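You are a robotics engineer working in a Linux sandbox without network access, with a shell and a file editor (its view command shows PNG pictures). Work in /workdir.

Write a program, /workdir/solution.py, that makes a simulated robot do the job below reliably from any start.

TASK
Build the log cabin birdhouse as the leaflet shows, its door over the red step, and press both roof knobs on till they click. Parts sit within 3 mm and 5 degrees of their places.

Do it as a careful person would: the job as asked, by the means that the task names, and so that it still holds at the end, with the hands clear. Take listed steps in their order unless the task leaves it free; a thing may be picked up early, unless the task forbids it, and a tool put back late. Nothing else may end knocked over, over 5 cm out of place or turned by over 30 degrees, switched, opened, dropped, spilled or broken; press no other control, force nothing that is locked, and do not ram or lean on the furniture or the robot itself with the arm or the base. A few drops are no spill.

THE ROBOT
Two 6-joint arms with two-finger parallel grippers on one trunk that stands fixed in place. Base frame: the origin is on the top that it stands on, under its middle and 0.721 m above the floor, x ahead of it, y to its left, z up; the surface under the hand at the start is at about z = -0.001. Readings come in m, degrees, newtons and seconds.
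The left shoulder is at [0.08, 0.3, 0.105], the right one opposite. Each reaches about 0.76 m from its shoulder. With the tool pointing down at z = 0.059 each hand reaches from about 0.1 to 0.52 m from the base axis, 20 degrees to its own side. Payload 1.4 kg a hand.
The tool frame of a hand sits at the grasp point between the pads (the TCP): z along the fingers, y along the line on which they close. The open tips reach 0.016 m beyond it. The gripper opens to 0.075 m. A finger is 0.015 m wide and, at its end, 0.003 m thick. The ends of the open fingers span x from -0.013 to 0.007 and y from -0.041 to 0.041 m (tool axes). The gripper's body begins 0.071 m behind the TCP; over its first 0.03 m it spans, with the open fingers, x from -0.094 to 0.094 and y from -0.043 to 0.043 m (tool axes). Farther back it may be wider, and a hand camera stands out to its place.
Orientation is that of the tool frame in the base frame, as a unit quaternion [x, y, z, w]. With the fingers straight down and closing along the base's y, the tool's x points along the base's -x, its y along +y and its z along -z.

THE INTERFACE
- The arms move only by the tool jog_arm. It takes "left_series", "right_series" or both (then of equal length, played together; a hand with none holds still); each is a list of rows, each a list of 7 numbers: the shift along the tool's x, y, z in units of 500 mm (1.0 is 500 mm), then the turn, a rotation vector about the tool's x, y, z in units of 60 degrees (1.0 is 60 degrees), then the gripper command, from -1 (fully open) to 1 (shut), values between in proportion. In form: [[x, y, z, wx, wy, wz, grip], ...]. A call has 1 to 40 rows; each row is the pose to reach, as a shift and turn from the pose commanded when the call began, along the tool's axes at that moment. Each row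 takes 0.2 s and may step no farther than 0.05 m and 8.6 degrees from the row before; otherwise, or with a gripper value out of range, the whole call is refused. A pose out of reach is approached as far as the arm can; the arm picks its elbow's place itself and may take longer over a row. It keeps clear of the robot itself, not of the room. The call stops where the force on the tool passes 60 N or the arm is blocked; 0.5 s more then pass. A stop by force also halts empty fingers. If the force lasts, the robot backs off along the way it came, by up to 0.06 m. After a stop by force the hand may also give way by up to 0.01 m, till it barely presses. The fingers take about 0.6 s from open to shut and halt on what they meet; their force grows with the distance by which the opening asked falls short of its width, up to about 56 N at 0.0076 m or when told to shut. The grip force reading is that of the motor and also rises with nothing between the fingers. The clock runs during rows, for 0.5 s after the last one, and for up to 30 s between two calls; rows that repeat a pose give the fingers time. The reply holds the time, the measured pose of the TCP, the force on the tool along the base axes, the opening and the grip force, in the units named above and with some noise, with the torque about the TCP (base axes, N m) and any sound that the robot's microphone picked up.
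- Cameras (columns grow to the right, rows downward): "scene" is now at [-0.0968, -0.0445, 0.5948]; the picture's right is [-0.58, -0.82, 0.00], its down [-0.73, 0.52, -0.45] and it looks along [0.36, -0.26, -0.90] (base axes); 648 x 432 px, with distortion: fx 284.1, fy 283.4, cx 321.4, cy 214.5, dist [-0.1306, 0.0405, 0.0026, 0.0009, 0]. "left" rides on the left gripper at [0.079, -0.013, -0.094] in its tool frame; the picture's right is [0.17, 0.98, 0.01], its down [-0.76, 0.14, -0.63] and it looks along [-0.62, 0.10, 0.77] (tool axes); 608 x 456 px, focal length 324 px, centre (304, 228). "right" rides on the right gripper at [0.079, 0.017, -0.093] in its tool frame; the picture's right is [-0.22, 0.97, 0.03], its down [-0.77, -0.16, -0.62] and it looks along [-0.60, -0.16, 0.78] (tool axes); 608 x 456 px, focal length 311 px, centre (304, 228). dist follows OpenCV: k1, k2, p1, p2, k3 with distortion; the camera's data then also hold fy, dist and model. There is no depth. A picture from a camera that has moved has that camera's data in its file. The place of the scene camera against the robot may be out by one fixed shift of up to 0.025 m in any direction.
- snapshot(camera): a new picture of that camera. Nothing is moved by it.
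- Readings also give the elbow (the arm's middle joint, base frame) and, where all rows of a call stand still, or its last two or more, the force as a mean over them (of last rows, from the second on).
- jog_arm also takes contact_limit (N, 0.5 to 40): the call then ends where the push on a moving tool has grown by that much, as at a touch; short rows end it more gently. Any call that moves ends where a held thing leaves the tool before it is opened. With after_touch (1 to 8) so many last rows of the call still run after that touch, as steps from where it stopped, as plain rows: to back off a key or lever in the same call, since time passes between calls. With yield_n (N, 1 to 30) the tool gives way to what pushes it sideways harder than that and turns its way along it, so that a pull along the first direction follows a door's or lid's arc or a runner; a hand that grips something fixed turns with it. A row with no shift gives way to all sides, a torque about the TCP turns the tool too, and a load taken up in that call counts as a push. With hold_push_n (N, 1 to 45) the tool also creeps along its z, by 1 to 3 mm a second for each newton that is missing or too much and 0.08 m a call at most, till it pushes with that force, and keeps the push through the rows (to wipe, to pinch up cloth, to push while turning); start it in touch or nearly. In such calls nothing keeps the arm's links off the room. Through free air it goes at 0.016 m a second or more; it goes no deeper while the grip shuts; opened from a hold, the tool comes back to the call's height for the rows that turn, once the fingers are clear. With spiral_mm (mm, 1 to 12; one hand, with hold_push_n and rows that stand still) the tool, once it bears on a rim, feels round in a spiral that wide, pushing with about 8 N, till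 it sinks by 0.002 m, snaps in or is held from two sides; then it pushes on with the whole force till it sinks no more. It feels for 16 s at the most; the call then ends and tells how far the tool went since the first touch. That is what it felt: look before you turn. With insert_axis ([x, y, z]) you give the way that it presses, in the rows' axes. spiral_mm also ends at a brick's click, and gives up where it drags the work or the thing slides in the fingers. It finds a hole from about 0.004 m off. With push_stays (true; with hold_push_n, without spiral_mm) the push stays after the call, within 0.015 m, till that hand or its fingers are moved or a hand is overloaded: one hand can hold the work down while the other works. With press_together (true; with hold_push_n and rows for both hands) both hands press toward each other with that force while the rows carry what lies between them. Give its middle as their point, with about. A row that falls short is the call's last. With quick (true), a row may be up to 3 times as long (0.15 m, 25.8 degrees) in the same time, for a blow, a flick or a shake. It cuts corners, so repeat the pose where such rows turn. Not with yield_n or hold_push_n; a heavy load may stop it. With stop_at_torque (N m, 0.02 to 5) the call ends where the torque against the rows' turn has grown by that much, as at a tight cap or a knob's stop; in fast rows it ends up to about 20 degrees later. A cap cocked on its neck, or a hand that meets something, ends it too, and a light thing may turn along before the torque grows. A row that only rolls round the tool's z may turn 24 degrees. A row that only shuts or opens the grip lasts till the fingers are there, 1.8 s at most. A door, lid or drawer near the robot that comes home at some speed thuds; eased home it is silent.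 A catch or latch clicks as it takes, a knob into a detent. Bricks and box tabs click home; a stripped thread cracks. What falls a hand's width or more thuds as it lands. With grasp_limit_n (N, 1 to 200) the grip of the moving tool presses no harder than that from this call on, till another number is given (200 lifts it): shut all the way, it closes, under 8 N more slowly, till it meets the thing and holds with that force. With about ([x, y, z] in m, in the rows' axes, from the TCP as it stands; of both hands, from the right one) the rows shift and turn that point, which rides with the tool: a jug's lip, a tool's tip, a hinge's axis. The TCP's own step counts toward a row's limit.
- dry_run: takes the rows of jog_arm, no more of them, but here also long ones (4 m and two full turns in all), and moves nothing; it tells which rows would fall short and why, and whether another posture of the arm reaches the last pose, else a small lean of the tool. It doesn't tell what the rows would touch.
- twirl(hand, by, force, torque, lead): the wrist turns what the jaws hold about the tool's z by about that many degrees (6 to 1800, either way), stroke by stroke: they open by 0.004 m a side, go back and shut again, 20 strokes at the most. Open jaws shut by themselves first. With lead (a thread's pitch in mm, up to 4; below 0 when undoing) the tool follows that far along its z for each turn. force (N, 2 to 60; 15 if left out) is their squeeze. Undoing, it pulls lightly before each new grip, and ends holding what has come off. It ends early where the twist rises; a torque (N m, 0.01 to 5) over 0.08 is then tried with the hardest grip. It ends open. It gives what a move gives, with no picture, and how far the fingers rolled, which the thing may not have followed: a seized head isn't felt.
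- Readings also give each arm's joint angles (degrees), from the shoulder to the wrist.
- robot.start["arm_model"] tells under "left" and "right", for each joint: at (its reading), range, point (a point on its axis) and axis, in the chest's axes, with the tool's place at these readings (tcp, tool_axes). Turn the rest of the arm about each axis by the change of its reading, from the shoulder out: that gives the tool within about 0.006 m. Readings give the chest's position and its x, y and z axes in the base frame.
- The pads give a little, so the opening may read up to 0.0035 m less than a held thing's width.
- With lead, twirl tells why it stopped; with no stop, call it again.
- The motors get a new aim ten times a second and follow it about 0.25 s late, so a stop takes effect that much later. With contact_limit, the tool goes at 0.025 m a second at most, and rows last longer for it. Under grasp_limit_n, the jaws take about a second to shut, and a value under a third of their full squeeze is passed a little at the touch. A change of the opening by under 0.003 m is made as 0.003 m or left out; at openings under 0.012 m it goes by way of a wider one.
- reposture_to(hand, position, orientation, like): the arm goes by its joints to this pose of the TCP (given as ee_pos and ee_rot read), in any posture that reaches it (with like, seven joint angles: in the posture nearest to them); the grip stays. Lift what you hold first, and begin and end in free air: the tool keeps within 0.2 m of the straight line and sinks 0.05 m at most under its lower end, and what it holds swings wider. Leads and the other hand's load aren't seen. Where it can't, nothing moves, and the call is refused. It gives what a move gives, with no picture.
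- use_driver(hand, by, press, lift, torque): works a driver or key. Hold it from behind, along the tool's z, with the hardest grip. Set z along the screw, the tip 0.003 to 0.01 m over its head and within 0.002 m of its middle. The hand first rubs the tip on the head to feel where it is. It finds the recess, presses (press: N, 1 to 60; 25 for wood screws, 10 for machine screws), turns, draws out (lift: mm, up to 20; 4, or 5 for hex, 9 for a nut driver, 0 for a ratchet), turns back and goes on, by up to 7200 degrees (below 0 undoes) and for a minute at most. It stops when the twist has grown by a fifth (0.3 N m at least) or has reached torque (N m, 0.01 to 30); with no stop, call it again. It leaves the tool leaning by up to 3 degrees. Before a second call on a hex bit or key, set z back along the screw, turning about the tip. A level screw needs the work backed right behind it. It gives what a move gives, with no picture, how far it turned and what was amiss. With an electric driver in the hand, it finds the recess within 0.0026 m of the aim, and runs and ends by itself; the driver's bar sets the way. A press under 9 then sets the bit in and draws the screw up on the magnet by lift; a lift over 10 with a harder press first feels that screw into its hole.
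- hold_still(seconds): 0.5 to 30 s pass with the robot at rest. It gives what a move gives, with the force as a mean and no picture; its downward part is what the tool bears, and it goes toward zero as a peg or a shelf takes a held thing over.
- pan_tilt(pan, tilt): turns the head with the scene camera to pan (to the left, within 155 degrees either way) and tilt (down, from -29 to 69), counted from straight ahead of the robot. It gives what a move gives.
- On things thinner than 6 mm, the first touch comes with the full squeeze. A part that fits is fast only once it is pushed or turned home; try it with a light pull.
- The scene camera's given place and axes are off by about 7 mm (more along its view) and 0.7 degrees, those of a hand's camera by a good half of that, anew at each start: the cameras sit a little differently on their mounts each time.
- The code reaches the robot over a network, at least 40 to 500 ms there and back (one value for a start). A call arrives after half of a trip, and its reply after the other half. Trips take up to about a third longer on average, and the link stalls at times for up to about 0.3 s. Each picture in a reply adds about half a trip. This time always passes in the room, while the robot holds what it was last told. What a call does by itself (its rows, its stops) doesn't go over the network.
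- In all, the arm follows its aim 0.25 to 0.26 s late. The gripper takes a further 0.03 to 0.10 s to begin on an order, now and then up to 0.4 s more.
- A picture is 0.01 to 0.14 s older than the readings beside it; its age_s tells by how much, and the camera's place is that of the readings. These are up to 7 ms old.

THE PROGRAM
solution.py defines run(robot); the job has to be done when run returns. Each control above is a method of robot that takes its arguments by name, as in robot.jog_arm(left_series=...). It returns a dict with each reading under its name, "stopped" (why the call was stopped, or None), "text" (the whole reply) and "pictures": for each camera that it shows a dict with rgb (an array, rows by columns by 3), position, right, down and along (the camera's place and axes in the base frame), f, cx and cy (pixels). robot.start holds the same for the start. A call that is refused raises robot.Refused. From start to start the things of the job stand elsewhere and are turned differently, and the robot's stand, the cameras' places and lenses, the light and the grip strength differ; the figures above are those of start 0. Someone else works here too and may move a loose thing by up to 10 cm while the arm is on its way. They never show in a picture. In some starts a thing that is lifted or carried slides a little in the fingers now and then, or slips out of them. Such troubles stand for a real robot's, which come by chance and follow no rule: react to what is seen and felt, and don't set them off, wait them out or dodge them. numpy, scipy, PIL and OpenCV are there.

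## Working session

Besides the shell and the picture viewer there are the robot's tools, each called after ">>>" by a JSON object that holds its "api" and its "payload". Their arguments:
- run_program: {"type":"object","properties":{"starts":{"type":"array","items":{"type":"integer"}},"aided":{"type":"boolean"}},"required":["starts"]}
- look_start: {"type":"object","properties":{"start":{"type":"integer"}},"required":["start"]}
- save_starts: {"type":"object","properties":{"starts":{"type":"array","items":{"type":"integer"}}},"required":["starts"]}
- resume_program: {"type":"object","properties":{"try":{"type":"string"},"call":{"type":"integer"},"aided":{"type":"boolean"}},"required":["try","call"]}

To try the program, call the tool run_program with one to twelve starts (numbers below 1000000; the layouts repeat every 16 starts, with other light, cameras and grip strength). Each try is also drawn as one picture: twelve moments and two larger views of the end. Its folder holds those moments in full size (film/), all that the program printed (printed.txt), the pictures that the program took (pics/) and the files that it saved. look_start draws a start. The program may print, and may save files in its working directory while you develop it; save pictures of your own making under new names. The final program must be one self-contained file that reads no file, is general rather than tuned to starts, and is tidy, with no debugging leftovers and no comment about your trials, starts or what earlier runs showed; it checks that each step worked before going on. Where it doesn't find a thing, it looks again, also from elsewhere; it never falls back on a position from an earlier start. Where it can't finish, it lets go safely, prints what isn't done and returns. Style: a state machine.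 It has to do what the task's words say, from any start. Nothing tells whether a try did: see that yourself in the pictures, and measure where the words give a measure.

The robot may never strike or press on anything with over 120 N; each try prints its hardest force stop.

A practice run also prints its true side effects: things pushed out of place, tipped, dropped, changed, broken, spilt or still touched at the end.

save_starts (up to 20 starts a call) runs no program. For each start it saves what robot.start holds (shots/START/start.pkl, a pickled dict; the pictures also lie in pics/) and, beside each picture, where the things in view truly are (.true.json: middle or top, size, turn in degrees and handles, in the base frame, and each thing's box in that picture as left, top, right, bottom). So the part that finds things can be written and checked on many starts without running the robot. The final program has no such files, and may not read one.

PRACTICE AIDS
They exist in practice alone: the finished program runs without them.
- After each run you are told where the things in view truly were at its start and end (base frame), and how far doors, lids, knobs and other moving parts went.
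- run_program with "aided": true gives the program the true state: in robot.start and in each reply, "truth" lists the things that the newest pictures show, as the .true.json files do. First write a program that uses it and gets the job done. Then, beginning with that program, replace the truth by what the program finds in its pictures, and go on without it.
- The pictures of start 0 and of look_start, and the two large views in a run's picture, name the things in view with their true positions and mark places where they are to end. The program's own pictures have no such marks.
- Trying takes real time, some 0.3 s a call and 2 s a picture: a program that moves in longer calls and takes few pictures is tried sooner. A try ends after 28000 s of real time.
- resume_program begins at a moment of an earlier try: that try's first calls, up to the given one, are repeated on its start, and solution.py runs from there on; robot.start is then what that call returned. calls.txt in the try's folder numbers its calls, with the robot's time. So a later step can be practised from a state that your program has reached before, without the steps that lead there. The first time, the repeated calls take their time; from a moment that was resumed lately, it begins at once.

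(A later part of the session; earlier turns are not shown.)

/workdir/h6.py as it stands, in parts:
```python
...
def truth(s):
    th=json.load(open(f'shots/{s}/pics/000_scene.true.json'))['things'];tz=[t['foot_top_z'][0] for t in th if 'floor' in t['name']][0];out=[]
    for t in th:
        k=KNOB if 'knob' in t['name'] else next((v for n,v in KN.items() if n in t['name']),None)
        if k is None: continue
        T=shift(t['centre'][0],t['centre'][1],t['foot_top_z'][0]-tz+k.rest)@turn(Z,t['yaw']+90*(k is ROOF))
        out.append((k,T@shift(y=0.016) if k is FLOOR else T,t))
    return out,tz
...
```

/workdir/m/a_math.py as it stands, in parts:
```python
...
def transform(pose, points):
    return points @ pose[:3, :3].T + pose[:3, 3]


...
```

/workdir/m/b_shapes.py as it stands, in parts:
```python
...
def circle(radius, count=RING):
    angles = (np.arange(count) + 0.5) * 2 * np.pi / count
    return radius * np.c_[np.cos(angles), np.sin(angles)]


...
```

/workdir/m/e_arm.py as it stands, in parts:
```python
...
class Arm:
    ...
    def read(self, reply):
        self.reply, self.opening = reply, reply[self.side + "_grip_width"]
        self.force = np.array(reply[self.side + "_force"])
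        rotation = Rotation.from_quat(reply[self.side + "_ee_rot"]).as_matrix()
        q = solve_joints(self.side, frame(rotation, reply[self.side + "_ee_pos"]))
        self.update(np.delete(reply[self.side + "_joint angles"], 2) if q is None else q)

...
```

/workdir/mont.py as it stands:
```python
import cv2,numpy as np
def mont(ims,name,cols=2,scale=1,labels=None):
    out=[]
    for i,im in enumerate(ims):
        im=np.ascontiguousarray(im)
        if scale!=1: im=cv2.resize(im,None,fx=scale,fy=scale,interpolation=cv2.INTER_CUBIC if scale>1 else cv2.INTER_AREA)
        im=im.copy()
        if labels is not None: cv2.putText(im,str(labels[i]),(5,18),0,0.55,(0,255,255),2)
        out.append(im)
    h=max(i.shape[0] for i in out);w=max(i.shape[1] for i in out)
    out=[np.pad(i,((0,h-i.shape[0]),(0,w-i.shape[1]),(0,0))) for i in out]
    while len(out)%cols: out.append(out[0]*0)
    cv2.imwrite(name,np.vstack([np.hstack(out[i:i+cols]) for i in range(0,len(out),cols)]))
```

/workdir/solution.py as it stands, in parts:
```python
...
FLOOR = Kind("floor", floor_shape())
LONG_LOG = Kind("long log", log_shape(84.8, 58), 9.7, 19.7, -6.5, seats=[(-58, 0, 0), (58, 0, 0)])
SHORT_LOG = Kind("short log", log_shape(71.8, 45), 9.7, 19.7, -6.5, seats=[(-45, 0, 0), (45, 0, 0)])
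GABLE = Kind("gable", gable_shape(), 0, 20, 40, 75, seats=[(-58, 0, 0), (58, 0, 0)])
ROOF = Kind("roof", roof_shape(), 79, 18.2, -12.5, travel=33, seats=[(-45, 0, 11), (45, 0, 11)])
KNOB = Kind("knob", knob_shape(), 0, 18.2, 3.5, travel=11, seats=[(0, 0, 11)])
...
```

```bash
cd /workdir && cat m/d_plan.py m/e_arm.py m/f_find.py
```

```text
# --------------------------------------------------------------------------- the parts' list

class Kind:
    """A sort of thing; lengths are given in mm.

    paint: a sort of colour and points that show it; period: turn after which it looks the same;
    rest: height of its origin when it lies on a flat top; width: where it is gripped;
    tips: level of the fingertips on it; standoff: height from which the hand looks at it;
    travel: way down from first touch to its seat; seats: the points by which it is located.
    """

    def __init__(self, name, shape, paint=("wood", []), period=180,
                 rest=0, width=0, tips=0, standoff=45, travel=5, seats=((0, 0, 0),)):
        self.name, self.shape, self.period = name, shape, period
        self.paint, self.painted, self.seats = paint[0], np.array(paint[1]) * MM, np.array(seats) * MM
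        self.plain = self.paint in ("wood", "ruddy") or not period
        self.rest, self.width, self.tips = rest * MM, width * MM, tips * MM
        self.standoff, self.travel = standoff * MM, travel * MM


def log_kind(name, half, notch):
    return Kind(name, log_shape(half, notch), ("wood", [(x, 0, 6) for x in np.linspace(6 - half, half - 6, 10)]),
                rest=9.7, width=19.7, tips=-6.5, seats=[(-notch, 0, 0), (notch, 0, 0)])


FLOOR = Kind("floor", floor_shape(), ("red", [(x, -103, 11) for x in (-28, -10, 10, 28)]), 360)
LONG_LOG, SHORT_LOG = log_kind("long log", 84.8, 58), log_kind("short log", 71.8, 45)
GABLE = Kind("gable", gable_shape(), ("ruddy", [(x, 0, 67 - 0.65 * abs(x)) for x in (-75, -55, -35, -18, 18, 35, 55, 75)]),
             width=20, tips=40, standoff=75, seats=[(-58, 0, 0), (58, 0, 0)])
ROOF = Kind("roof", roof_shape(), ("blue", [(x, y, -9 - 0.64 * abs(y)) for x in (-58, 58) for y in (-80, -45, 45, 80)]),
            rest=79, width=18.2, tips=-12.5, travel=33, seats=[(-45, 0, 11), (45, 0, 11)])
KNOB = Kind("knob", knob_shape(), ("white", [(0, 0, 11), (0, 0, 15), (3, 0, 14), (-3, 0, 14), (0, 3, 14), (0, -3, 14)]), 0,
            width=18.2, tips=3.5, travel=11, seats=[(0, 0, 11)])
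LEAFLET = Kind("leaflet", leaflet_shape(),
               ("white", [(-5, y, 10) for y in range(-195, 200, 65)] + [(-x, y, 1.65 * x) for x in (45, 90) for y in (-203, 203)]), 360)
PEG = Kind("peg", peg_shape())
DOOR = door_shape()


class Slot:
    """A place in the house: its pose in the floor's frame and the slots that carry it."""

    def __init__(self, name, kind, x, y, z, yaw, supports, door=False):
        self.name, self.kind, self.supports, self.door = name, kind, supports, door
        self.nominal = shift(x * MM, y * MM, z * MM) @ turn(Z, yaw)
        self.part = None


def leaflet_steps():
    """The slots in the leaflet's order; the step lies toward -y."""
    slots, below = [], [None, None]
    for course in range(3):
        z = 25.5 + 20 * course
        longs = [Slot(f"long log {2 * course + i + 1}", LONG_LOG, 0, y, z, 0, below) for i, y in enumerate((-45, 45))]
        below = [Slot(f"short log {2 * course + i + 1}", SHORT_LOG, x, 0, z + 10, 90, longs) for i, x in enumerate((-58, 58))]
        slots += longs + below
    gables = [Slot("door gable", GABLE, 0, -45, 75.5, 0, below, door=True), Slot("plain gable", GABLE, 0, 45, 75.5, 0, below)]
    roof = Slot("roof", ROOF, 0, 0, 160.5, 90, gables)
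    knobs = [Slot(f"knob {i + 1}", KNOB, 0, y, 160.5, 0, [gables[i]]) for i, y in enumerate((-45, 45))]
    return slots + gables + [roof] + knobs


# ------------------------------------------------------------------------------------- arms

class Setback(Exception):
    """A step didn't go as planned."""


def ramp(start, end, step):
    """Evenly spaced values after start up to end, no more than step apart."""
    count = max(1, int(np.ceil(np.max(np.abs(end - start) / step))))
    return [start + (end - start) * (i + 1) / count for i in range(count)]


class Arm:
    """One arm: where its tool truly is, and how to get it elsewhere.

    The true pose differs from the motors' by joint offsets, sag and gearing, which the belief
    estimates, and by a small rest (drift) that is forgotten as the arm moves on.
    """

    MODEL_SIGMAS = np.r_[[2.0] * 6, [0.2] * 3, [0.004] * 6]
    DRIFT_SIGMAS = spread(0.7, 0.25)
    MIDDLE = np.array([0, 25, 90, 65, 90, 0])
    FULL_OPENING = 0.075
    CAMERA_CLOUD = camera_shape().cloud(0.008)

    def __init__(self, robot, side, base):
        self.robot, self.side, self.base, self.belief = robot, side, base, base.belief
        self.model, self.drift = (side, "model"), (side, "drift")
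        self.belief.reset(self.model, self.MODEL_SIGMAS)
        self.belief.reset(self.drift, self.DRIFT_SIGMAS)
        self.q, self.held, self.grip = None, None, -1.0
        self.read(robot.start)
        self.mount = inverse(forward(side, self.q)) @ camera_pose(robot.start["pictures"][side])
        self.camera = Body(self.belief, self, self.mount, spread(3.5, 0.45))
        self.command, self.lead, self.lag = None, np.zeros(6), np.full((2, 6), 0.35)
        self.hands = {}

    # Readings and the model

    def read(self, reply):
        self.reply, self.opening = reply, reply[self.side + "_grip_width"]
        self.force = np.array(reply[self.side + "_force"])
        rotation = Rotation.from_quat(reply[self.side + "_ee_rot"]).as_matrix()
        q = solve_joints(self.side, frame(rotation, reply[self.side + "_ee_pos"]))
        self.update(np.delete(reply[self.side + "_joint angles"], 2) if q is None else q)

    def update(self, q):
        if self.q is not None:
            self.belief.fade(self.drift, self.DRIFT_SIGMAS, np.exp(-(norm(q - self.q) + 0.1) / 60))
        self.q, self.torques = q, gravity_torques(self.side, q)

    def joint_errors(self, q, torques):
        model = self.belief[self.model]
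        return model[:6] + np.r_[0, model[6:9] * torques, 0, 0] + model[9:] * (q - self.MIDDLE)

    def pose_at(self, q, torques=None):
        errors = self.joint_errors(q, gravity_torques(self.side, q) if torques is None else torques)
        return self.base.pose() @ forward(self.side, q + errors) @ from_twist(self.belief[self.drift])

    def pose(self):
        return self.pose_at(self.q, self.torques)

    def keys(self):
        return [self.model, self.drift] + self.base.keys()

    def angles_for(self, pose, margin=1.2):
        """Motor angles that bring the tool to a pose, or None if they pass a limit."""
        q = solve_joints(self.side, inverse(self.base.pose()) @ pose @ inverse(from_twist(self.belief[self.drift])))
        if q is None or q[2] < 24 or q[3] > JOINT_HIGH[3] + 8:
            return None
        rough = q - self.belief[self.model][:6]
        q = q - self.joint_errors(rough, gravity_torques(self.side, rough))
        return q if (q > JOINT_LOW + margin).all() and (q < JOINT_HIGH - margin).all() else None

    def outward(self, position):
        offset = np.r_[position[:2] - SHOULDER[self.side][:2], 0]
        return offset / norm(offset)

    def leaning(self, pose, pivot=None, most=45, axis=None, margin=1.2):
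        """The pose with the tool leant outward just enough to be reached, or None."""
        pivot = pose[:3, 3] if pivot is None else pivot
        best = np.cross(self.outward(pivot), [0, 0, 1])
        axis = best if axis is None else axis * np.sign(axis @ best)
        for degrees in np.r_[np.arange(0, min(most, 12), 0.5), np.arange(min(most, 12), most + 0.1, 1.5)]:
            leant = shift(*pivot) @ from_twist(np.r_[0, 0, 0, axis * np.radians(degrees)]) @ shift(*-pivot) @ pose
            if self.angles_for(leant, margin) is not None:
                return leant
        return None

    # Planning

    def hand(self, opening):
        """Clouds of the finger ends and of the rest of the hand, and the hand's outline for vision."""
        opening = round(opening * 500) / 500
        if opening not in self.hands:
            cloud = hand_shape(opening, FINGER).cloud(0.004)
            bulk = hand_shape(opening, FINGER).cloud(0.008)
            self.hands[opening] = (cloud[cloud[:, 2] > -0.02],
                                   np.vstack([bulk[bulk[:, 2] < -0.02], self.CAMERA_CLOUD]),
                                   hand_shape(max(opening - 0.003, 0), WIDE_FINGER))
        return self.hands[opening]

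    def fits(self, pose, relief, opening, margin=0.002, load=None):
        """Whether the hand, and a load (a cloud in the tool's frame), keep clear at that pose."""
        tips, bulk, _ = self.hand(opening)
        if load is not None:
            tips = np.vstack([tips, load])
        return (relief.gap(transform(pose, tips), margin) > margin - 0.002
                and relief.gap(transform(pose, bulk), margin + 0.004) > margin + 0.002)

    def links_fit(self, q, relief):
        joints = [transform(self.base.pose(), f[:3, 3]) for f in link_frames(self.side, q)[:4]]
        points = np.vstack([np.linspace(a, b, 8) for a, b in zip(joints, joints[1:])])
        return relief.gap(points[norm(points[:, :2] - SHOULDER[self.side][:2]) > 0.13], 0.04) > 0.05

    def climb(self, pose, height):
        """Joint angles on the way straight up to a height, leaning and drawing in as needed."""
        path = []
        for z in ramp(pose[2, 3], height, 0.015) if height > pose[2, 3] else []:
            for _ in range(8):
                leant = self.leaning(shift(z=z - pose[2, 3]) @ pose)
                if leant is not None:
                    break
                pose = shift(*-0.01 * self.outward(pose[:3, 3])) @ pose
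            else:
                return None
            path.append(self.angles_for(leant))
        return path

    def route(self, goal, relief):
        """A clear path to a pose: up, across and down, as low as can be; None if there is none."""
        start, end = self.pose(), self.angles_for(goal)
        load = transform(self.held.local(), self.held.kind.shape.cloud(0.005)) if self.held else None

        def clear(path, margin):
            return all(self.fits(self.pose_at(q), relief, self.opening, margin, load)
                       and self.links_fit(q, relief) for q in path)

        for height in (0, 0.1, 0.13, 0.16, 0.19, 0.22, 0.25, 0.28, 0.32) if end is not None else ():
            up, down = self.climb(start, height), self.climb(goal, height)
            if up is None or down is None:
                break
            down = down[::-1] + [end]
            across = ramp(([self.q] + up)[-1], down[0], np.array([1.5, 1.5, 2, 3, 3, 5]))
            margin = 0.014 if len(across) > 10 or height else 0.008
            if clear(across, margin) and clear(up[1:] + down, 0.002):
                return up + across + down[1:]
        return None

    # Moving

    def call(self, name, **arguments):
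        reply = getattr(self.robot, name)(**arguments)
        self.read(reply)
        return reply

    def anchor(self):
        """Makes the commanded pose a known one: the one where the tool is."""
        self.command = forward(self.side, np.clip(self.q, JOINT_LOW + 0.5, JOINT_HIGH - 0.5))
        self.call("reposture_to", hand=self.side, position=self.command[:3, 3].tolist(),
                  orientation=Rotation.from_matrix(self.command[:3, :3]).as_quat().tolist())
        self.lead = solve_joints(self.side, self.command) - self.q

    def jog(self, poses, **options):
        """Sends commanded poses (in the motors' frame) as rows; returns why it stopped, if it did."""
        for first in range(0, len(poses), 40):
            twists = [to_twist(inverse(self.command) @ pose) for pose in poses[first:first + 40]]
            rows = [[*(twist[:3] / 0.5).tolist(), *(np.degrees(twist[3:]) / 60).tolist(), self.grip] for twist in twists]
            stopped = self.call("jog_arm", **{self.side + "_series": rows}, **options)["stopped"]
            self.command = poses[first:first + 40][-1]
            if stopped:
                dbg('   STOPPED', stopped, self.reply['text'][-300:])  #dev
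                self.command, self.lead = forward(self.side, self.q), np.zeros(6)
                return stopped
        return None

    def follow(self, path, pace=0.035, free=True, **options):
        """Follows joint angles, aiming ahead of them by the joints' friction."""
        if self.command is None:
            self.anchor()
        aims, last, ways = [], self.q, np.zeros(6, int)
        for q in path:
            moving = np.abs(q - last) > 0.04
            ways[moving] = np.sign(q - last)[moving]
            last = np.where(moving, q, last)
            self.lead = np.where(moving, ways * self.lag[(ways > 0).astype(int), range(6)], self.lead)
            aims.append(np.clip(last + self.lead, JOINT_LOW + 0.2, JOINT_HIGH - 0.2))
        stopped = self.jog(self.rows_along(aims, pace), **options)
        if free and not stopped:
            self.lead = aims[-1] - self.q
            if np.abs(self.lead).max() > 3:
                dbg('   SHORT', self.lead, self.reply['text'][-400:])  #dev
                stopped = "the arm fell short"
            for joint in np.flatnonzero(ways):
                way = int(ways[joint] > 0)
                self.lag[way, joint] += 0.7 * (np.clip(self.lead[joint] * ways[joint], -0.8, 1.5) - self.lag[way, joint])
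        if free and stopped:
            self.command = None
            raise Setback(stopped)
        return stopped

    def rows_along(self, aims, pace):
        """Commanded poses along joint angles, at most pace (m) apart and easing in and out."""
        aims = np.array([solve_joints(self.side, self.command), *aims])
        poses = [forward(self.side, q) for q in aims]
        steps = np.array([to_twist(inverse(a) @ b) for a, b in zip(poses, poses[1:])])
        lengths = np.maximum(norm(steps[:, :3]) / pace, np.degrees(norm(steps[:, 3:])) / (190 * pace))
        way = np.r_[0, np.cumsum(lengths + 1e-9)]
        count = int(way[-1]) + (3 if way[-1] > 1 else 1)
        speeds = np.minimum(1, np.minimum(np.arange(count) + 1, count - np.arange(count)) / 2)
        marks = np.cumsum(speeds) / speeds.sum() * way[-1]
        return [forward(self.side, [np.interp(mark, way, joint) for joint in aims.T]) for mark in marks]

    def line(self, goal):
        """Joint angles along the straight way to a pose."""
        start = self.pose()
        twist = to_twist(inverse(start) @ goal)
        path = [self.angles_for(start @ from_twist(step), 0.3) for step in ramp(np.zeros(6), twist, spread(6, 2))]
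        if path[-1] is None:
            raise Setback("a pose is out of reach")
        return [q for q in path if q is not None]

    def move(self, goal, pace=0.012, **options):
        return self.follow(self.line(goal), pace, **options)

    def travel(self, goal, relief):
        path = self.route(goal, relief)
        if path is None:
            raise Setback("there is no clear way")
        self.follow(path, 0.03 if self.held else 0.04)

    def settle(self, goal, tolerance, points=np.zeros((1, 3)), tries=8):
        """Corrects the joints till points of the tool lie within tolerance of their places, seen from above."""
        for attempt in range(tries):
            miss = transform(self.pose(), points) - transform(goal, points)
            dbg('     settle', miss.ravel() * 1000, self.lead, level=2)  #dev
            if (np.abs(miss * [1, 1, 0.3]) < tolerance * (1 + attempt / tries)).all():
                return
            wanted = self.line(goal)[-1]
            off = np.abs(wanted - self.q) > np.degrees(tolerance / np.array([0.6, 0.6, 0.5, 0.5, 0.35, 0.12]))
            self.follow([np.where(off, wanted, self.q)])

    def set_fingers(self, opening, **options):
        if self.command is None:
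            self.anchor()
        self.grip = float(1 - 2 * opening / self.FULL_OPENING)
        self.jog([self.command] * 3, **options)

    def look(self, bodies):
        data = self.robot.snapshot(camera=self.side)["pictures"][self.side]
        q = solve_joints(self.side, camera_pose(data) @ inverse(self.mount))
        if q is not None:
            self.update(q)
        return View(data, self.camera, bodies, self.hand(self.opening)[2])


# ------------------------------------------------------------------------ finding loose things

TABLE_LOW, TABLE_HIGH = np.array([-0.35, -0.95]), np.array([0.65, 0.45])
TILE = 0.16


class Template:
    """What a thing looks like at a pose (camera frame); it scores copies of itself moved a little."""

    def __init__(self, picture, kind, pose):
        self.picture, self.kind = picture, kind
        outline = Outline(picture, kind.shape, pose, whole=True)
        points, normals = transform(pose, outline.points), outline.normals
        few = np.linspace(0, len(outline) - 1, 48).astype(int)
        self.edges, self.normals = points[few].astype(np.float32), normals[few]
        self.inside = transform(pose, kind.painted).astype(np.float32)
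        if kind.plain:
            depth, back = pose[2, 3], inverse(pose)
            aside = np.c_[normals, np.zeros(len(normals))] * max(0.0035, 2.2 * depth / picture.focal)
            around = np.vstack([points + aside, points - aside])
            free = ~kind.shape.hides(transform(back, 2 * around), back[:3, 3])
            x, y = np.vstack([outline.points] * 2)[free, :2].T
            sectors = np.round(np.arctan2(y / np.abs(y).max(), x / np.abs(x).max()) / np.pi * 3.999).astype(int) % 8
            groups = [around[free][sectors == sector] for sector in np.unique(sectors)]
            self.around = np.array([group[np.linspace(0, len(group) - 1, 5).astype(int)] for group in groups], np.float32)

    def edge_scores(self, moves, slack):
        return self.picture.edge_score(self.picture.project(self.edges + moves[:, None]), self.normals, slack).mean(1)

    def contrasts(self, moves):
        """From 0 to 1: how well the thing is of one colour that differs from all sides of it."""
        picture = self.picture
        inside = sample(picture.tones, picture.project(self.inside + moves[:, None]))
        around = sample(picture.tones, picture.project(self.around.reshape(-1, 3) + moves[:, None]))
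        colour = inside.mean(1, keepdims=True)
        uneven = np.sqrt((norm(inside - colour) ** 2).mean(1, keepdims=True))
        apart = norm(around - colour) ** 2
        sides = (apart / (apart + 0.08 ** 2 + (2 * uneven) ** 2)).reshape(len(moves), -1, 5).mean(2)
        return (sides.mean(1) + sides.min(1)) / 2


def propose(view, kind, ground=0.004, low=TABLE_LOW, high=TABLE_HIGH, most=12):
    """Scores and world poses at which a thing that lies flat would match the picture, best first."""
    picture, back = view.picture, inverse(view.camera.pose())
    radius = norm(kind.shape.points[:, :2]).max()
    step = np.clip(radius / 17, 0.002, 0.008)
    steps = np.arange(-TILE / 2, TILE / 2, step)
    offsets = np.array([(x, y, 0) for x in steps for y in steps], np.float32)
    moves = offsets @ back[:3, :3].T.astype(np.float32)
    yaws = np.arange(0, kind.period, np.degrees(0.9 * step / radius)) if kind.period else [0]
    found = []
    for x, y in itertools.product(*(np.arange(a + TILE / 2, b + TILE / 2, TILE) for a, b in zip(low, high))):
        centre = shift(x, y, ground + kind.rest)
        shown = np.flatnonzero(picture.contains(picture.project((back @ centre)[:3, 3] + moves)))
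        slack = max(1, round(0.55 * step * picture.focal / norm((back @ centre)[:3, 3])))
        for yaw in yaws if len(shown) else ():
            pose = back @ centre @ turn(Z, yaw)
            spots = transform(pose, kind.painted).astype(np.float32)
            paint = picture.painted(picture.project(spots + moves[shown, None]), kind.paint).mean(1)
            likely, paint = shown[paint > 0.6], paint[paint > 0.6]
            if len(likely) == 0:
                continue
            middle = moves[likely[norm(moves[likely] - moves[likely].mean(0)).argmin()]]
            template = Template(picture, kind, shift(*middle) @ pose)
            scores = template.edge_scores(moves[likely] - middle, slack) + 0.2 * (paint - 1)
            best = np.argsort(-scores)[:120]
            likely, scores = likely[best], scores[best]
            if kind.plain:
                scores = (scores + template.contrasts(moves[likely] - middle)) / 2
            found += [(scores[i], *(centre[:3, 3] + offsets[likely[i]]), yaw) for i in np.argsort(-scores)[:12]]
    proposals = []
    for score, *position, yaw in sorted(found, reverse=True)[:1500]:
        pose = shift(*position) @ turn(Z, yaw)
        if len(proposals) < most and not any(alike(pose, other, kind) for _, other in proposals):
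            proposals.append((score, pose))
    return proposals


def alike(a, b, kind):
    """Whether two poses of a thing are so near that only one can be true."""
    along, across = np.abs((inverse(a) @ b)[:2, 3])
    turned = (heading(a) - heading(b) + kind.period / 2) % kind.period - kind.period / 2 if kind.period else 0
    return across < 0.012 and along < max(0.012, 0.4 * kind.shape.points[:, 0].max()) and abs(turned) < 12
```

```bash
cd /workdir && cat m/g_task.py m/z_dev.py; cat dv.py h6.py h8.py
```

```text
# ---------------------------------------------------------------------------- state machine

LYING = spread([0.5, 0.5, 0.2], [0.1, 0.1, 0.3])
SEATED = spread([0.6, 0.6, 0.25], [1.0, 0.2, 0.4])
GRIPPED = spread([1.2, 0.4, 1.2], [1.5, 1.0, 0.5])
FINGER_END = FINGER.hulls[0].points


def grasp_pose(kind, offset, pitch):
    """The tool in the frame of a part: offset along it toward the camera, and pitched."""
    tool = turn(X, 180) @ turn(Y, pitch)
    middle = transform(tool, np.array([-0.002, 0, 0.009]))
    return shift(offset - middle[0], 0, kind.tips - transform(tool, FINGER_END)[:, 2].min()) @ tool


class Plan:
    """Which arm takes which part with what grasp, and where it sets it down on the way, if at all."""

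    def __init__(self, cost, arm, part, yaw, grasp, spot=None):
        self.cost, self.arm, self.part, self.yaw, self.grasp, self.spot = cost, arm, part, yaw, grasp, spot

    def pick_pose(self):
        return self.part.pose() @ turn(Z, self.yaw) @ self.grasp


class Builder:
    """Each state is a method that does one step, checks it and returns the next state."""

    CLEARANCE = 0.013

    def __init__(self, robot):
        self.robot, self.belief = robot, Belief()
        self.base = Body(self.belief, WORLD, shift(z=0.005), spread([0, 0, 4], [0.15, 0.15, 0]))
        self.arms = [Arm(robot, side, self.base) for side in ("right", "left")]
        self.slots, self.house, self.parts, self.spots = leaflet_steps(), None, [], []
        self.plan, self.setbacks = None, 0

    def run(self):
        state = self.survey
        while state:
            dbg('==', state.__name__, self.slot.name if self.slot else '', 't=%.0f' % self.arms[0].reply['t'])  #dev
            try:
                state = state()
            except (Setback, self.robot.Refused) as setback:
                print(f"{state.__name__}: {setback}")
                state = None
            state = dev_hook(self, state)  #dev

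    # What is known

    @property
    def slot(self):
        return next((slot for slot in self.slots if slot.part is None), None)

    @property
    def placed(self):
        return [slot.part for slot in self.slots if slot.part]

    @property
    def loose(self):
        return [part for part in self.parts if part.parent is WORLD]

    @property
    def bodies(self):
        return [self.house] + self.parts

    def relief(self, without=None):
        clouds = [transform(body.pose(), body.kind.shape.cloud(0.003)) for body in self.bodies
                  if body is not without and not isinstance(body.parent, Arm)]
        posts = [((0, 0), 0.03, 0.7), ((0, 0), 0.05, 0.04)] + [(SHOULDER[side][:2], 0.055, 0.17) for side in SHOULDER]
        for centre, radius, height in posts:
            clouds += [placed(circle(r, 150) + centre, Z, height) for r in np.arange(radius, 0, -0.003)]
        return Relief(clouds)

    def target(self, slot):
        """Where the part of a slot belongs, given where the parts below it are."""
        house = self.house.pose()
        nominal = transform(slot.nominal, slot.kind.seats)
        points = np.array([transform(support.part.local() @ inverse(support.nominal), point) if support else point
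                           for support, point in zip(slot.supports, nominal)])
        along = points[-1] - points[0]
        rotation = turn(Z, np.degrees(np.arctan2(along[1], along[0])))
        return house @ shift(*points.mean(0)) @ rotation @ shift(*-slot.kind.seats.mean(0))

    def measure_house(self, view, supports=()):
        whole, floor = FLOOR.shape, spread(0.12, 0.12)
        if self.placed:
            whole, floor = Shape(), spread(0.6, 0.3)
            whole.include(FLOOR.shape, np.eye(4))
            for part in self.placed:
                whole.include(part.kind.shape, part.local())
        if not view.measure(self.house, whole, view.screens([self.house] + self.placed), floor):
            return False
        for support in supports:
            if support:
                view.measure(support.part)
        return True

    def viewpoint(self, arm, point, azimuth, distance=0.25):
        """Takes the hand camera to where it sees a point, from as near that side as it can."""
        relief = self.relief()
        aim = transform(arm.camera.local(), np.array([0, -0.28, 0.96]) * distance)
        for off in (0, 20, -20, 40, -40, 70, -70, 100, -100, 140, -140):
            pose = arm.leaning(shift(*point) @ turn(Z, azimuth + off) @ turn(X, 180) @ shift(*-aim), point, margin=3)
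            path = None if pose is None else arm.route(pose, relief)
            if path:
                arm.follow(path)
                return arm.look(self.bodies)
        raise Setback("there is no viewpoint")

    def facing(self, arm, point):
        """The azimuth from a point toward an arm's shoulder."""
        x, y, _ = -arm.outward(point)
        return np.degrees(np.arctan2(y, x))

    def park(self, arm):
        arm.travel(arm.pose_at(np.array([-55, 10, 75, 75, 90, 0.0])), self.relief())

    # Choosing a grasp

    def grasps(self, kind, arm):
        """Grasps with their costs; upright ones that let the camera see the near seat are best."""
        for offset, pitch in itertools.product({KNOB: [0], GABLE: [0.012, 0.022], ROOF: [0, 0.012]}.get(kind, [0, 0.01, 0.02]),
                                               (0, 7, -7, 14, -14, 21, -21, 28, -28)):
            grasp = grasp_pose(kind, offset, pitch)
            corner = transform(inverse(grasp @ arm.camera.local()), kind.seats[-1] * [1, 1, 0] + [0.012, 0, 0.008])
            unseen = kind is not KNOB and corner[1] / corner[2] < -215 / self.robot.start["pictures"][arm.side]["f"]
            yield abs(pitch) / 10 + offset / 0.03 + unseen, grasp

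    def yaws(self, kind):
        return range(0, 360, 15) if kind is KNOB else (0, 180)

    def reach_cost(self, arm, pose, rise, relief, opening):
        """How awkward it is for an arm to come down to a pose from so far above; None if it can't."""
        angles = [arm.angles_for(shift(z=z) @ pose, 2.5) for z in (0, rise)]
        if any(q is None for q in angles) or not all(arm.fits(shift(z=z) @ pose, relief, opening) for z in (0, rise / 2)):
            return None
        return abs(angles[0][5]) / 200 + max(0, 45 - angles[0][2]) / 20 + max(0, angles[0][2] - 125) / 15

    def place_options(self, arm, slot, grasp, relief):
        options = []
        for yaw in self.yaws(slot.kind):
            pose = self.target(slot) @ turn(Z, yaw) @ grasp
            cost = self.reach_cost(arm, pose, slot.kind.travel + 0.012, relief, slot.kind.width + 0.01)
            if cost is not None:
                options.append((cost, yaw))
        return options

    def best_plan(self, slot, parts):
        arm, plans, relief = self.arms[0], [], self.relief()
        grasps = [(cost + min(options)[0], grasp) for cost, grasp in self.grasps(slot.kind, arm)
                  for options in [self.place_options(arm, slot, grasp, relief)] if options]
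        for part in parts:
            relief = self.relief(part)
            for (cost, grasp), yaw in itertools.product(grasps, self.yaws(slot.kind)):
                plan = Plan(cost, arm, part, yaw, grasp)
                cost = self.reach_cost(arm, plan.pick_pose(), 0.03, relief, slot.kind.width + self.CLEARANCE)
                if cost is not None:
                    plan.cost += cost
                    plans.append(plan)
        return min(plans, key=lambda plan: plan.cost, default=None)

    # States

    def survey(self):
        dev_truth(self)  #dev
        for arm in self.arms:
            fingers = Body(self.belief, arm, np.eye(4), spread(0.2, 0.1))
            view = View(self.robot.start["pictures"][arm.side], arm.camera, [])
            view.measure(fingers, hand_shape(arm.opening, FINGER), [], spread(0.4, 0.8), 0.012)
        self.park(self.arms[1])
        arm = self.arms[0]
        for off, distance in ((0, 0.25), (70, 0.21), (-70, 0.21)):
            point = self.house.position()
            if not self.measure_house(self.viewpoint(arm, point, self.facing(arm, point) + off, distance)):
                raise Setback("the floor isn't there")
        return self.choose

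    def choose(self):
        slot = self.slot
        if slot is None:
            return None
        parts = [part for part in self.loose if part.kind is slot.kind]
        if slot.kind is GABLE:
            parts = [part for part in parts if part.door == slot.door]
        self.plan = self.best_plan(slot, parts)
        if self.plan is None:
            raise Setback("no part can be reached")
        dbg('   plan', name_of(self.plan.part), round(self.plan.cost, 2), self.plan.yaw, self.plan.grasp[:3, 3] * 1000, 180 - lean(self.plan.grasp))  #dev
        return self.approach

    def standing_off(self, arm, pose, height, aside=(0, 0, 0)):
        """Goes to a pose above a working pose, set back so that the camera sees all of the work."""
        relief = self.relief()
        for extra, back in itertools.product((0, 0.015, 0.035, 0.06), (0.02, 0)):
            goal = arm.leaning(shift(*aside) @ shift(z=height + extra) @ pose @ shift(back))
            path = None if goal is None else arm.route(goal, relief)
            if path:
                arm.follow(path, 0.03 if arm.held else 0.04)
                return arm.look(self.bodies)
        raise Setback("there is no clear way")

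    def approach(self):
        arm, part = self.plan.arm, self.plan.part
        arm.set_fingers(part.kind.width + self.CLEARANCE)
        view = self.standing_off(arm, self.plan.pick_pose(), part.kind.standoff)
        if not view.measure(part):
            raise Setback(f"the {part.kind.name} isn't there")
        return self.grasp

    def grasp(self):
        arm, part = self.plan.arm, self.plan.part
        kind, goal = part.kind, self.plan.pick_pose()
        arm.move(shift(z=0.028) @ goal)
        arm.move(shift(z=0.019) @ goal)
        arm.settle(shift(z=0.019) @ goal, 0.0015)
        arm.move(goal, 0.008)
        arm.settle(goal, 0.0007 if kind is KNOB else 0.001, tries=3)
        dbg('   at pick', to_twist(inverse(goal) @ arm.pose()) * U)  #dev
        lying, tool = part.pose() @ turn(Z, self.plan.yaw), arm.pose()
        arm.set_fingers(0)
        dbg('   width', arm.opening)  #dev
        if abs(arm.opening - kind.width + 0.001) > 0.0025:
            raise Setback(f"the fingers missed the {kind.name}")
        slack = to_twist(self.plan.grasp @ inverse(tool) @ lying) * [1, 0, 1, 0, 1, 0]
        part.attach(arm, inverse(self.plan.grasp) @ from_twist(slack), GRIPPED)
        arm.held = part
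        self.spots.append(lying @ shift(z=-kind.rest))
        arm.move(arm.leaning(shift(z=0.03) @ arm.pose()))
        return self.carry

    def tool_at_target(self):
        return self.target(self.slot) @ turn(Z, self.yaw) @ inverse(self.plan.part.local())

    def carry(self):
        arm, part, slot = self.plan.arm, self.plan.part, self.slot
        self.yaw = min(self.place_options(arm, slot, inverse(part.local()), self.relief()))[1]
        inward = (self.house.position() - self.target(slot)[:3, 3]) * [1, 1, 0]
        view = self.standing_off(arm, self.tool_at_target(), 0.04, inward * 0.6)
        part.loosen(spread([1.5, 0, 1.5], [0, 1.5, 0]))
        if not view.measure(part):
            raise Setback("the part isn't in the hand")
        if not self.measure_house(view, slot.supports):
            raise Setback("the house isn't there")
        return self.seat

    def misfit(self):
        """Where the seats of the part in hand are against their places, in the slot's axes."""
        seats = self.slot.kind.seats
        return transform(inverse(self.target(self.slot) @ turn(Z, self.yaw)) @ self.plan.part.pose(), seats) - seats

    def seat(self):
        arm, part, slot = self.plan.arm, self.plan.part, self.slot
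        travel = slot.kind.travel
        arm.move(shift(z=travel + 0.018) @ self.tool_at_target())
        for attempt in range(5):
            arm.move(shift(z=travel + 0.006) @ self.tool_at_target())
            view = arm.look(self.bodies)
            dbg('   before look', self.misfit().ravel() * 1000)  #dev
            view.measure(part)
            self.measure_house(view, slot.supports)
            dbg('   after look', self.misfit().ravel() * 1000)  #dev
            hover = shift(z=travel + 0.003) @ self.tool_at_target()
            arm.move(hover)
            arm.settle(hover, 0.0004, transform(part.local(), slot.kind.seats))
            dbg('   hover', self.misfit().ravel() * 1000, arm.force)  #dev
            arm.move(shift(z=-0.003) @ self.tool_at_target(), 0.003, free=False)
            dbg('   pressed', self.misfit().ravel() * 1000, arm.force)  #dev
            arm.belief.loosen(arm.drift, spread(1.5, 0.5))
            part.loosen(spread([0.3, 0.1, 0.5], [0.5, 0.7, 0.2]))
            self.house.loosen(spread([0.5, 0.5, 0], [0, 0, 0.3]))
            view = arm.look(self.bodies)
            view.measure(part)
            self.measure_house(view, slot.supports)
            dbg('   SEEN', attempt, self.misfit().ravel() * 1000)  #dev
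            if self.misfit()[:, 2].max() < 0.002:
                return self.release
            arm.move(shift(z=travel + 0.01) @ self.tool_at_target())
            self.belief.reset(arm.drift, arm.DRIFT_SIGMAS)
        raise Setback("the part doesn't go in")

    def release(self):
        arm, part, slot = self.plan.arm, self.plan.part, self.slot
        tool = self.tool_at_target()
        arm.move(shift(z=-0.0005) @ tool, free=False)
        arm.set_fingers(part.kind.width + 0.01)
        arm.held = None
        self.belief.reset(arm.drift, arm.DRIFT_SIGMAS)
        part.attach(self.house, slot.nominal, spread([1.5, 1.5, 2], [3, 1.5, 1]))
        self.house.loosen(spread([0.5, 0.5, 0], [0, 0, 0.3]))
        arm.move(arm.leaning(shift(z=part.kind.standoff - 0.01) @ tool))
        inward = (self.house.position() - part.position()) * [1, 1, 0]
        view = self.standing_off(arm, tool, part.kind.standoff, inward * 0.6)
        self.measure_house(view, slot.supports)
        if not view.measure(part):
            raise Setback("the part isn't in its place")
        error = transform(inverse(slot.nominal) @ part.local(), slot.kind.seats) - slot.kind.seats
        dbg('   PLACED', error.ravel() * 1000)  #dev
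        if np.abs(error).max() > 0.0028:
            raise Setback("the part isn't seated")
        part.attach(self.house, slot.nominal, SEATED)
        view.measure(part)
        slot.part = part
        return self.choose


def run(robot):
    Builder(robot).run()


# dev
import pickle, time
U = np.r_[[1000] * 3, [57.2958] * 3]
np.set_printoptions(precision=1, suppress=True, linewidth=200)
TRACE, LINES, T0 = [], [], time.time()
def dbg(*a, level=1):
    LINES.append(' '.join(str(x) for x in a))
def name_of(b):
    if not b.kind: return 'body'
    return b.kind.name + '@%d,%d' % tuple(b.position()[:2] * 1000)
def trace_fit(view, body, shape, pose, cov, fit, screens):
    ch = to_twist(inverse(pose) @ fit.pose) * U
    dbg('     fit', getattr(view, 'no', '?'), name_of(body), 'n=%d sc=%.2f' % (fit.count, fit.score), ch, 'sd', np.sqrt(np.diag(cov)) * U)
    if fit.count:
        o0 = Outline(view.picture, shape, pose, screens)
        TRACE.append(dict(no=getattr(view, 'no', None), name=name_of(body), prior=o0.pixels.astype(np.float32), pose=fit.pose, cam=view.camera.pose(),
                          px=view.picture.project(transform(fit.pose, fit.outline.points)).astype(np.float32), w=fit.weights.astype(np.float32), score=fit.score))
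PICS = []
_vi = View.__init__
def _view_init(self, data, *a, **k):
    _vi(self, data, *a, **k); self.no = len(PICS)
    PICS.append(dict({k: v for k, v in data.items() if k != 'rgb'}, png=cv2.imencode('.png', data['rgb'][:, :, ::-1])[1], cam=self.camera.pose()))
View.__init__ = _view_init
def dev_truth(b):
    kinds = {'floor': FLOOR, 'long': LONG_LOG, 'short': SHORT_LOG, 'gable': GABLE, 'roof': ROOF, 'knob': KNOB}
    th = b.robot.start['truth']; tz = [t['foot_top_z'][0] for t in th if 'floor' in t['name']][0]
    for t in th:
        k = next((v for n, v in kinds.items() if n in t['name']), None)
        if k is None: continue
        T = shift(t['centre'][0], t['centre'][1], t['foot_top_z'][0] - tz + k.rest) @ turn(Z, t['yaw'] + 90 * (k is ROOF))
        if k is FLOOR: b.house = Body(b.belief, WORLD, T @ shift(y=0.016), spread([3, 3, 0.1], [.05, .05, 1]), k)
        else:
            p = Body(b.belief, WORLD, T, spread([3, 3, 1.5], [.5, .5, 1.5]), k); p.door = 'door' in t['name']; b.parts.append(p)
LIMIT = 99
def dev_hook(b, state):
    if len(b.placed) >= LIMIT: return None
    return state
def run(robot):
    b = None
    try:
        b = Builder(robot); b.run()
    except Exception:
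        import traceback; traceback.print_exc(); dbg(traceback.format_exc())
    if b:
        for a in b.arms: dbg(a.side, 'model', b.belief[a.model][:9].round(2).tolist(), 'cam', b.belief[a.camera] * U, 'lag', a.lag.round(2).tolist())
        print('placed', len(b.placed), 'pictures', len(PICS), 'real %.0f cpu %.0f' % (time.time() - T0, time.process_time()), 'sim', b.arms[0].reply['t'])
    open('dbg.txt', 'w').write('\n'.join(LINES)); pickle.dump((PICS, TRACE), open('trace.pkl', 'wb'))
# dev helpers
import pickle,glob,time,json,os,sys
from mont import *
for f in sorted(glob.glob('/workdir/m/[a-g]_*.py')): exec(compile(open(f).read(),f,'exec'))
np.set_printoptions(precision=2,suppress=True,linewidth=170)
U=np.r_[[1000]*3,[57.2958]*3]
def draw(pic,items,scale=2,screens=(),gamma=1):
    im=cv2.resize(np.ascontiguousarray(pic.rgb[:,:,::-1]),None,fx=scale,fy=scale,interpolation=cv2.INTER_CUBIC)
    if gamma!=1: im=(255*(im/255.)**gamma).astype(np.uint8)
    for k,(sh,T) in enumerate(items):
        o=Outline(pic,sh,T,[it for j,it in enumerate(items) if j!=k]+list(screens))
        for p in (o.pixels+.5)*scale-.5: cv2.circle(im,(int(p[0]*16),int(p[1]*16)),12,[(0,255,0),(255,255,0),(255,0,255)][k%3],-1,cv2.LINE_AA,4)
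    return im
def crop(im,pic,sh,T,scale=2,m=15):
    p=(pic.project(transform(T,sh.points))*scale);lo=np.maximum(p.min(0)-m,0).astype(int);hi=(p.max(0)+m).astype(int)
    return im[lo[1]:hi[1],lo[0]:hi[0]]
def rpose(r,h='right'): return frame(Rotation.from_quat(r[h+'_ee_rot']).as_matrix(),r[h+'_ee_pos'])
def shape_fit(mk,G,free,views,iters=4,reach=4,damp=0.3,gain=1.3):
    """views: dicts pic,T,cov,screens"""
    for it in range(iters):
        sh=mk(**G);shs=[]
        for p in free:
            for e in(0.004,-0.004):
                s=mk(**{**G,p:G[p]+e})
                if len(s.points)==len(sh.points) and len(s.rings)==len(sh.rings): break
            shs.append((s,e))
        A=np.eye(len(free))*damp;b=np.zeros(len(free));sc=[]
        for v in views:
            f=Fit(v['pic'],sh,v['T'],v.get('T0',v['T']),v['cov'],v.get('screens',()),reach);v['T']=f.pose;v['fit']=f
            if not f.count: continue
            o=f.outline;e=inverse(f.pose)[:3,3];P=sh.edges(e)[0][o.index];J=o.jacobian(f.pose)
            K=np.array([((s.edges(e)[0][o.index]-P)*J[:,:3]).sum(1)/h for s,h in shs]).T;K[np.abs(K)>20]=0;W=f.weights
            Hi=np.linalg.inv((J.T*W)@J+2.56*np.linalg.inv(v['cov']));K=K-J@Hi@((J.T*W)@K)
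            A+=(K.T*W)@K;b+=(K.T*W)@f.errors;sc.append(f.score)
        d=np.clip(np.linalg.solve(A,b)*gain,-1,1)
        for p,x in zip(free,d):G[p]=round(float(G[p]+x),2)
    print(round(np.mean(sc),3),{k:G[k] for k in free},'sd',np.sqrt(np.diag(np.linalg.inv(A))))
    return G
def defaults(f):
    import inspect
    return {k:p.default for k,p in inspect.signature(f).parameters.items() if p.default is not inspect._empty}
def cov(mm,deg): return np.diag(spread(np.array(mm),np.array(deg))**2)
exec(open('dv.py').read())
def dbg(*a,**k):pass
def trace_fit(*a):pass
def name_of(b):return ''
KN={'floor':FLOOR,'long':LONG_LOG,'short':SHORT_LOG,'gable':GABLE,'roof':ROOF}
def truth(s):
    th=json.load(open(f'shots/{s}/pics/000_scene.true.json'))['things'];tz=[t['foot_top_z'][0] for t in th if 'floor' in t['name']][0];out=[]
    for t in th:
        k=KNOB if 'knob' in t['name'] else next((v for n,v in KN.items() if n in t['name']),None)
        if k is None: continue
        T=shift(t['centre'][0],t['centre'][1],t['foot_top_z'][0]-tz+k.rest)@turn(Z,t['yaw']+90*(k is ROOF))
        out.append((k,T@shift(y=0.016) if k is FLOOR else T,t))
    return out,tz
STARTS=sorted(int(d) for d in os.listdir('shots'))
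if __name__=='__main__':
    res={};cols={}
    for s in STARTS:
        r=pickle.load(open(f'shots/{s}/start.pkl','rb'));d=r['pictures']['scene'];tr,tz=truth(s)
        b=Belief();head=Body(b,WORLD,shift(z=-tz),spread(11,0.01));cam=Body(b,head,camera_pose(d),spread(6,.6))
        bodies=[Body(b,WORLD,T,spread(.5,[.2,.2,.4] if k is not ROOF else 1.5),k) for k,T,_ in tr];v=View(d,cam,bodies);v.GOOD_SCORE=0.62
        whole=Shape()
        for x in bodies:
            if x.kind in(FLOOR,ROOF,GABLE): whole.include(x.kind.shape,inverse(bodies[0].pose())@x.pose())
        v.GOOD_SCORE=0.3;f=v.measure(bodies[0],whole,[],spread(2,.5));v.GOOD_SCORE=0.62
        sc=[v.measure(x,floor=spread(.7,.5)) for x in bodies];sc=[x.score if x else 0 for x in sc]
        res[s]=cam.pose();print(s,round(f.score,2),to_twist(inverse(shift(z=-tz)@camera_pose(d))@cam.pose())*U,(np.array(sc)*100).astype(int))
    pickle.dump(res,open('v/cams.pkl','wb'))
__name__='x';exec(open('h6.py').read())
C=pickle.load(open('v/cams.pkl','rb'))
def link_solids(side,q,base=np.eye(4)):
    fr=link_frames(side,q);J=[np.r_[SHOULDER[side][:2],0.03]]+[f[:3,3] for f in fr[:4]]+[transform(fr[4],np.array([-0.03,0,-0.04]))]
    ball=np.vstack([placed(circle(1,8),a,0) for a in range(3)])
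    return [np.vstack([a+r*ball,b+r*ball]) for a,b,r in zip(J,J[1:],(.04,.04,.04,.04,.05))]
def sview(s):
    r=pickle.load(open(f'shots/{s}/start.pkl','rb'));d=r['pictures']['scene'];tr,tz=truth(s)
    b=Belief();cam=Body(b,WORLD,shift(z=.005)@camera_pose(d),spread(10,.6));v=View(d,cam,[]);back=inverse(cam.pose())
    for side in SHOULDER:
        for P in link_solids(side,np.delete(r[side+'_joint angles'],2)): v.picture.cover(transform(back,P))
    v.picture.cover(transform(back,np.vstack([placed(circle(.025),Z,z) for z in(0,.5)])))
    return v,tr
if sys.argv[0]=='h8.py':
  ims=[]
  for s in map(int,sys.argv[1:]):
    v,tr=sview(s);back=inverse(v.camera.pose());pic=v.picture;items=[];t0=time.time()
    for k,most in((FLOOR,2),(ROOF,2),(LEAFLET,2),(GABLE,5),(SHORT_LOG,12),(LONG_LOG,12),(KNOB,5)):
        t=time.time();ps=propose(v,k,most=most);t1=time.time()-t;row=[]
        for i,(sc,P) in enumerate(ps):
            f=Fit(pic,k.shape,back@P,back@P,cov([5,5,3],[.5,.5,3] if k is not LEAFLET else [.5,2,3]),reach=6)
            ok=[kk.name[0] for kk,T,_ in tr if norm(pic.project((inverse(C[s])@T)[:3,3])-pic.project(f.pose[:3,3]))<5]
            c=Template(pic,k,f.pose).contrasts(np.zeros((1,3)))[0] if k.plain else 0
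            row.append('%d/%d/%d%s'%(sc*100,f.score*100,c*100,ok[0].upper() if ok else ''))
            if i<{SHORT_LOG:6,LONG_LOG:6,GABLE:2,KNOB:2}.get(k,1): items.append((k.shape,f.pose))
        print(s,k.name[:5],'%.1fs'%t1,' '.join(row))
    im=draw(pic,items,1);im[pic.blind]//=2;ims.append(im[40:-40,60:-60])
  mont(ims,'v/a.png',2)
```

```bash
cd /workdir && cat > h9.py <<'E'
__name__='x';exec(open('h6.py').read())
ims=[]
for s in range(16):
    tr,tz=truth(s);im=np.full((400,330,3),255,np.uint8)
    def px(p): return np.c_[(0.35-p[:,1])*300,(0.7-p[:,0])*300].astype(np.int32)
    im=np.full((330,390,3),255,np.uint8)
    for k,T,t in tr:
        c={FLOOR:(0,0,200),ROOF:(200,0,0),GABLE:(0,120,200),LONG_LOG:(0,100,0),SHORT_LOG:(150,0,150),KNOB:(0,0,0)}[k]
        cv2.polylines(im,[cv2.convexHull(px(transform(T,k.shape.points)))],True,c,1)
    for p in [(0,0),(.06,.3),(.06,-.3)]: cv2.circle(im,tuple(px(np.array([p]))[0].tolist()),10,(90,90,90),1)
    cv2.circle(im,tuple(px(np.array([(.06,-.3)]))[0].tolist()),150,(190,190,190),1)
    cv2.putText(im,str(s),(5,20),0,.7,(0,0,0),2);ims.append(im)
mont(ims,'v/a.png',4)
E
python h9.py
```

```text
(no output)
```

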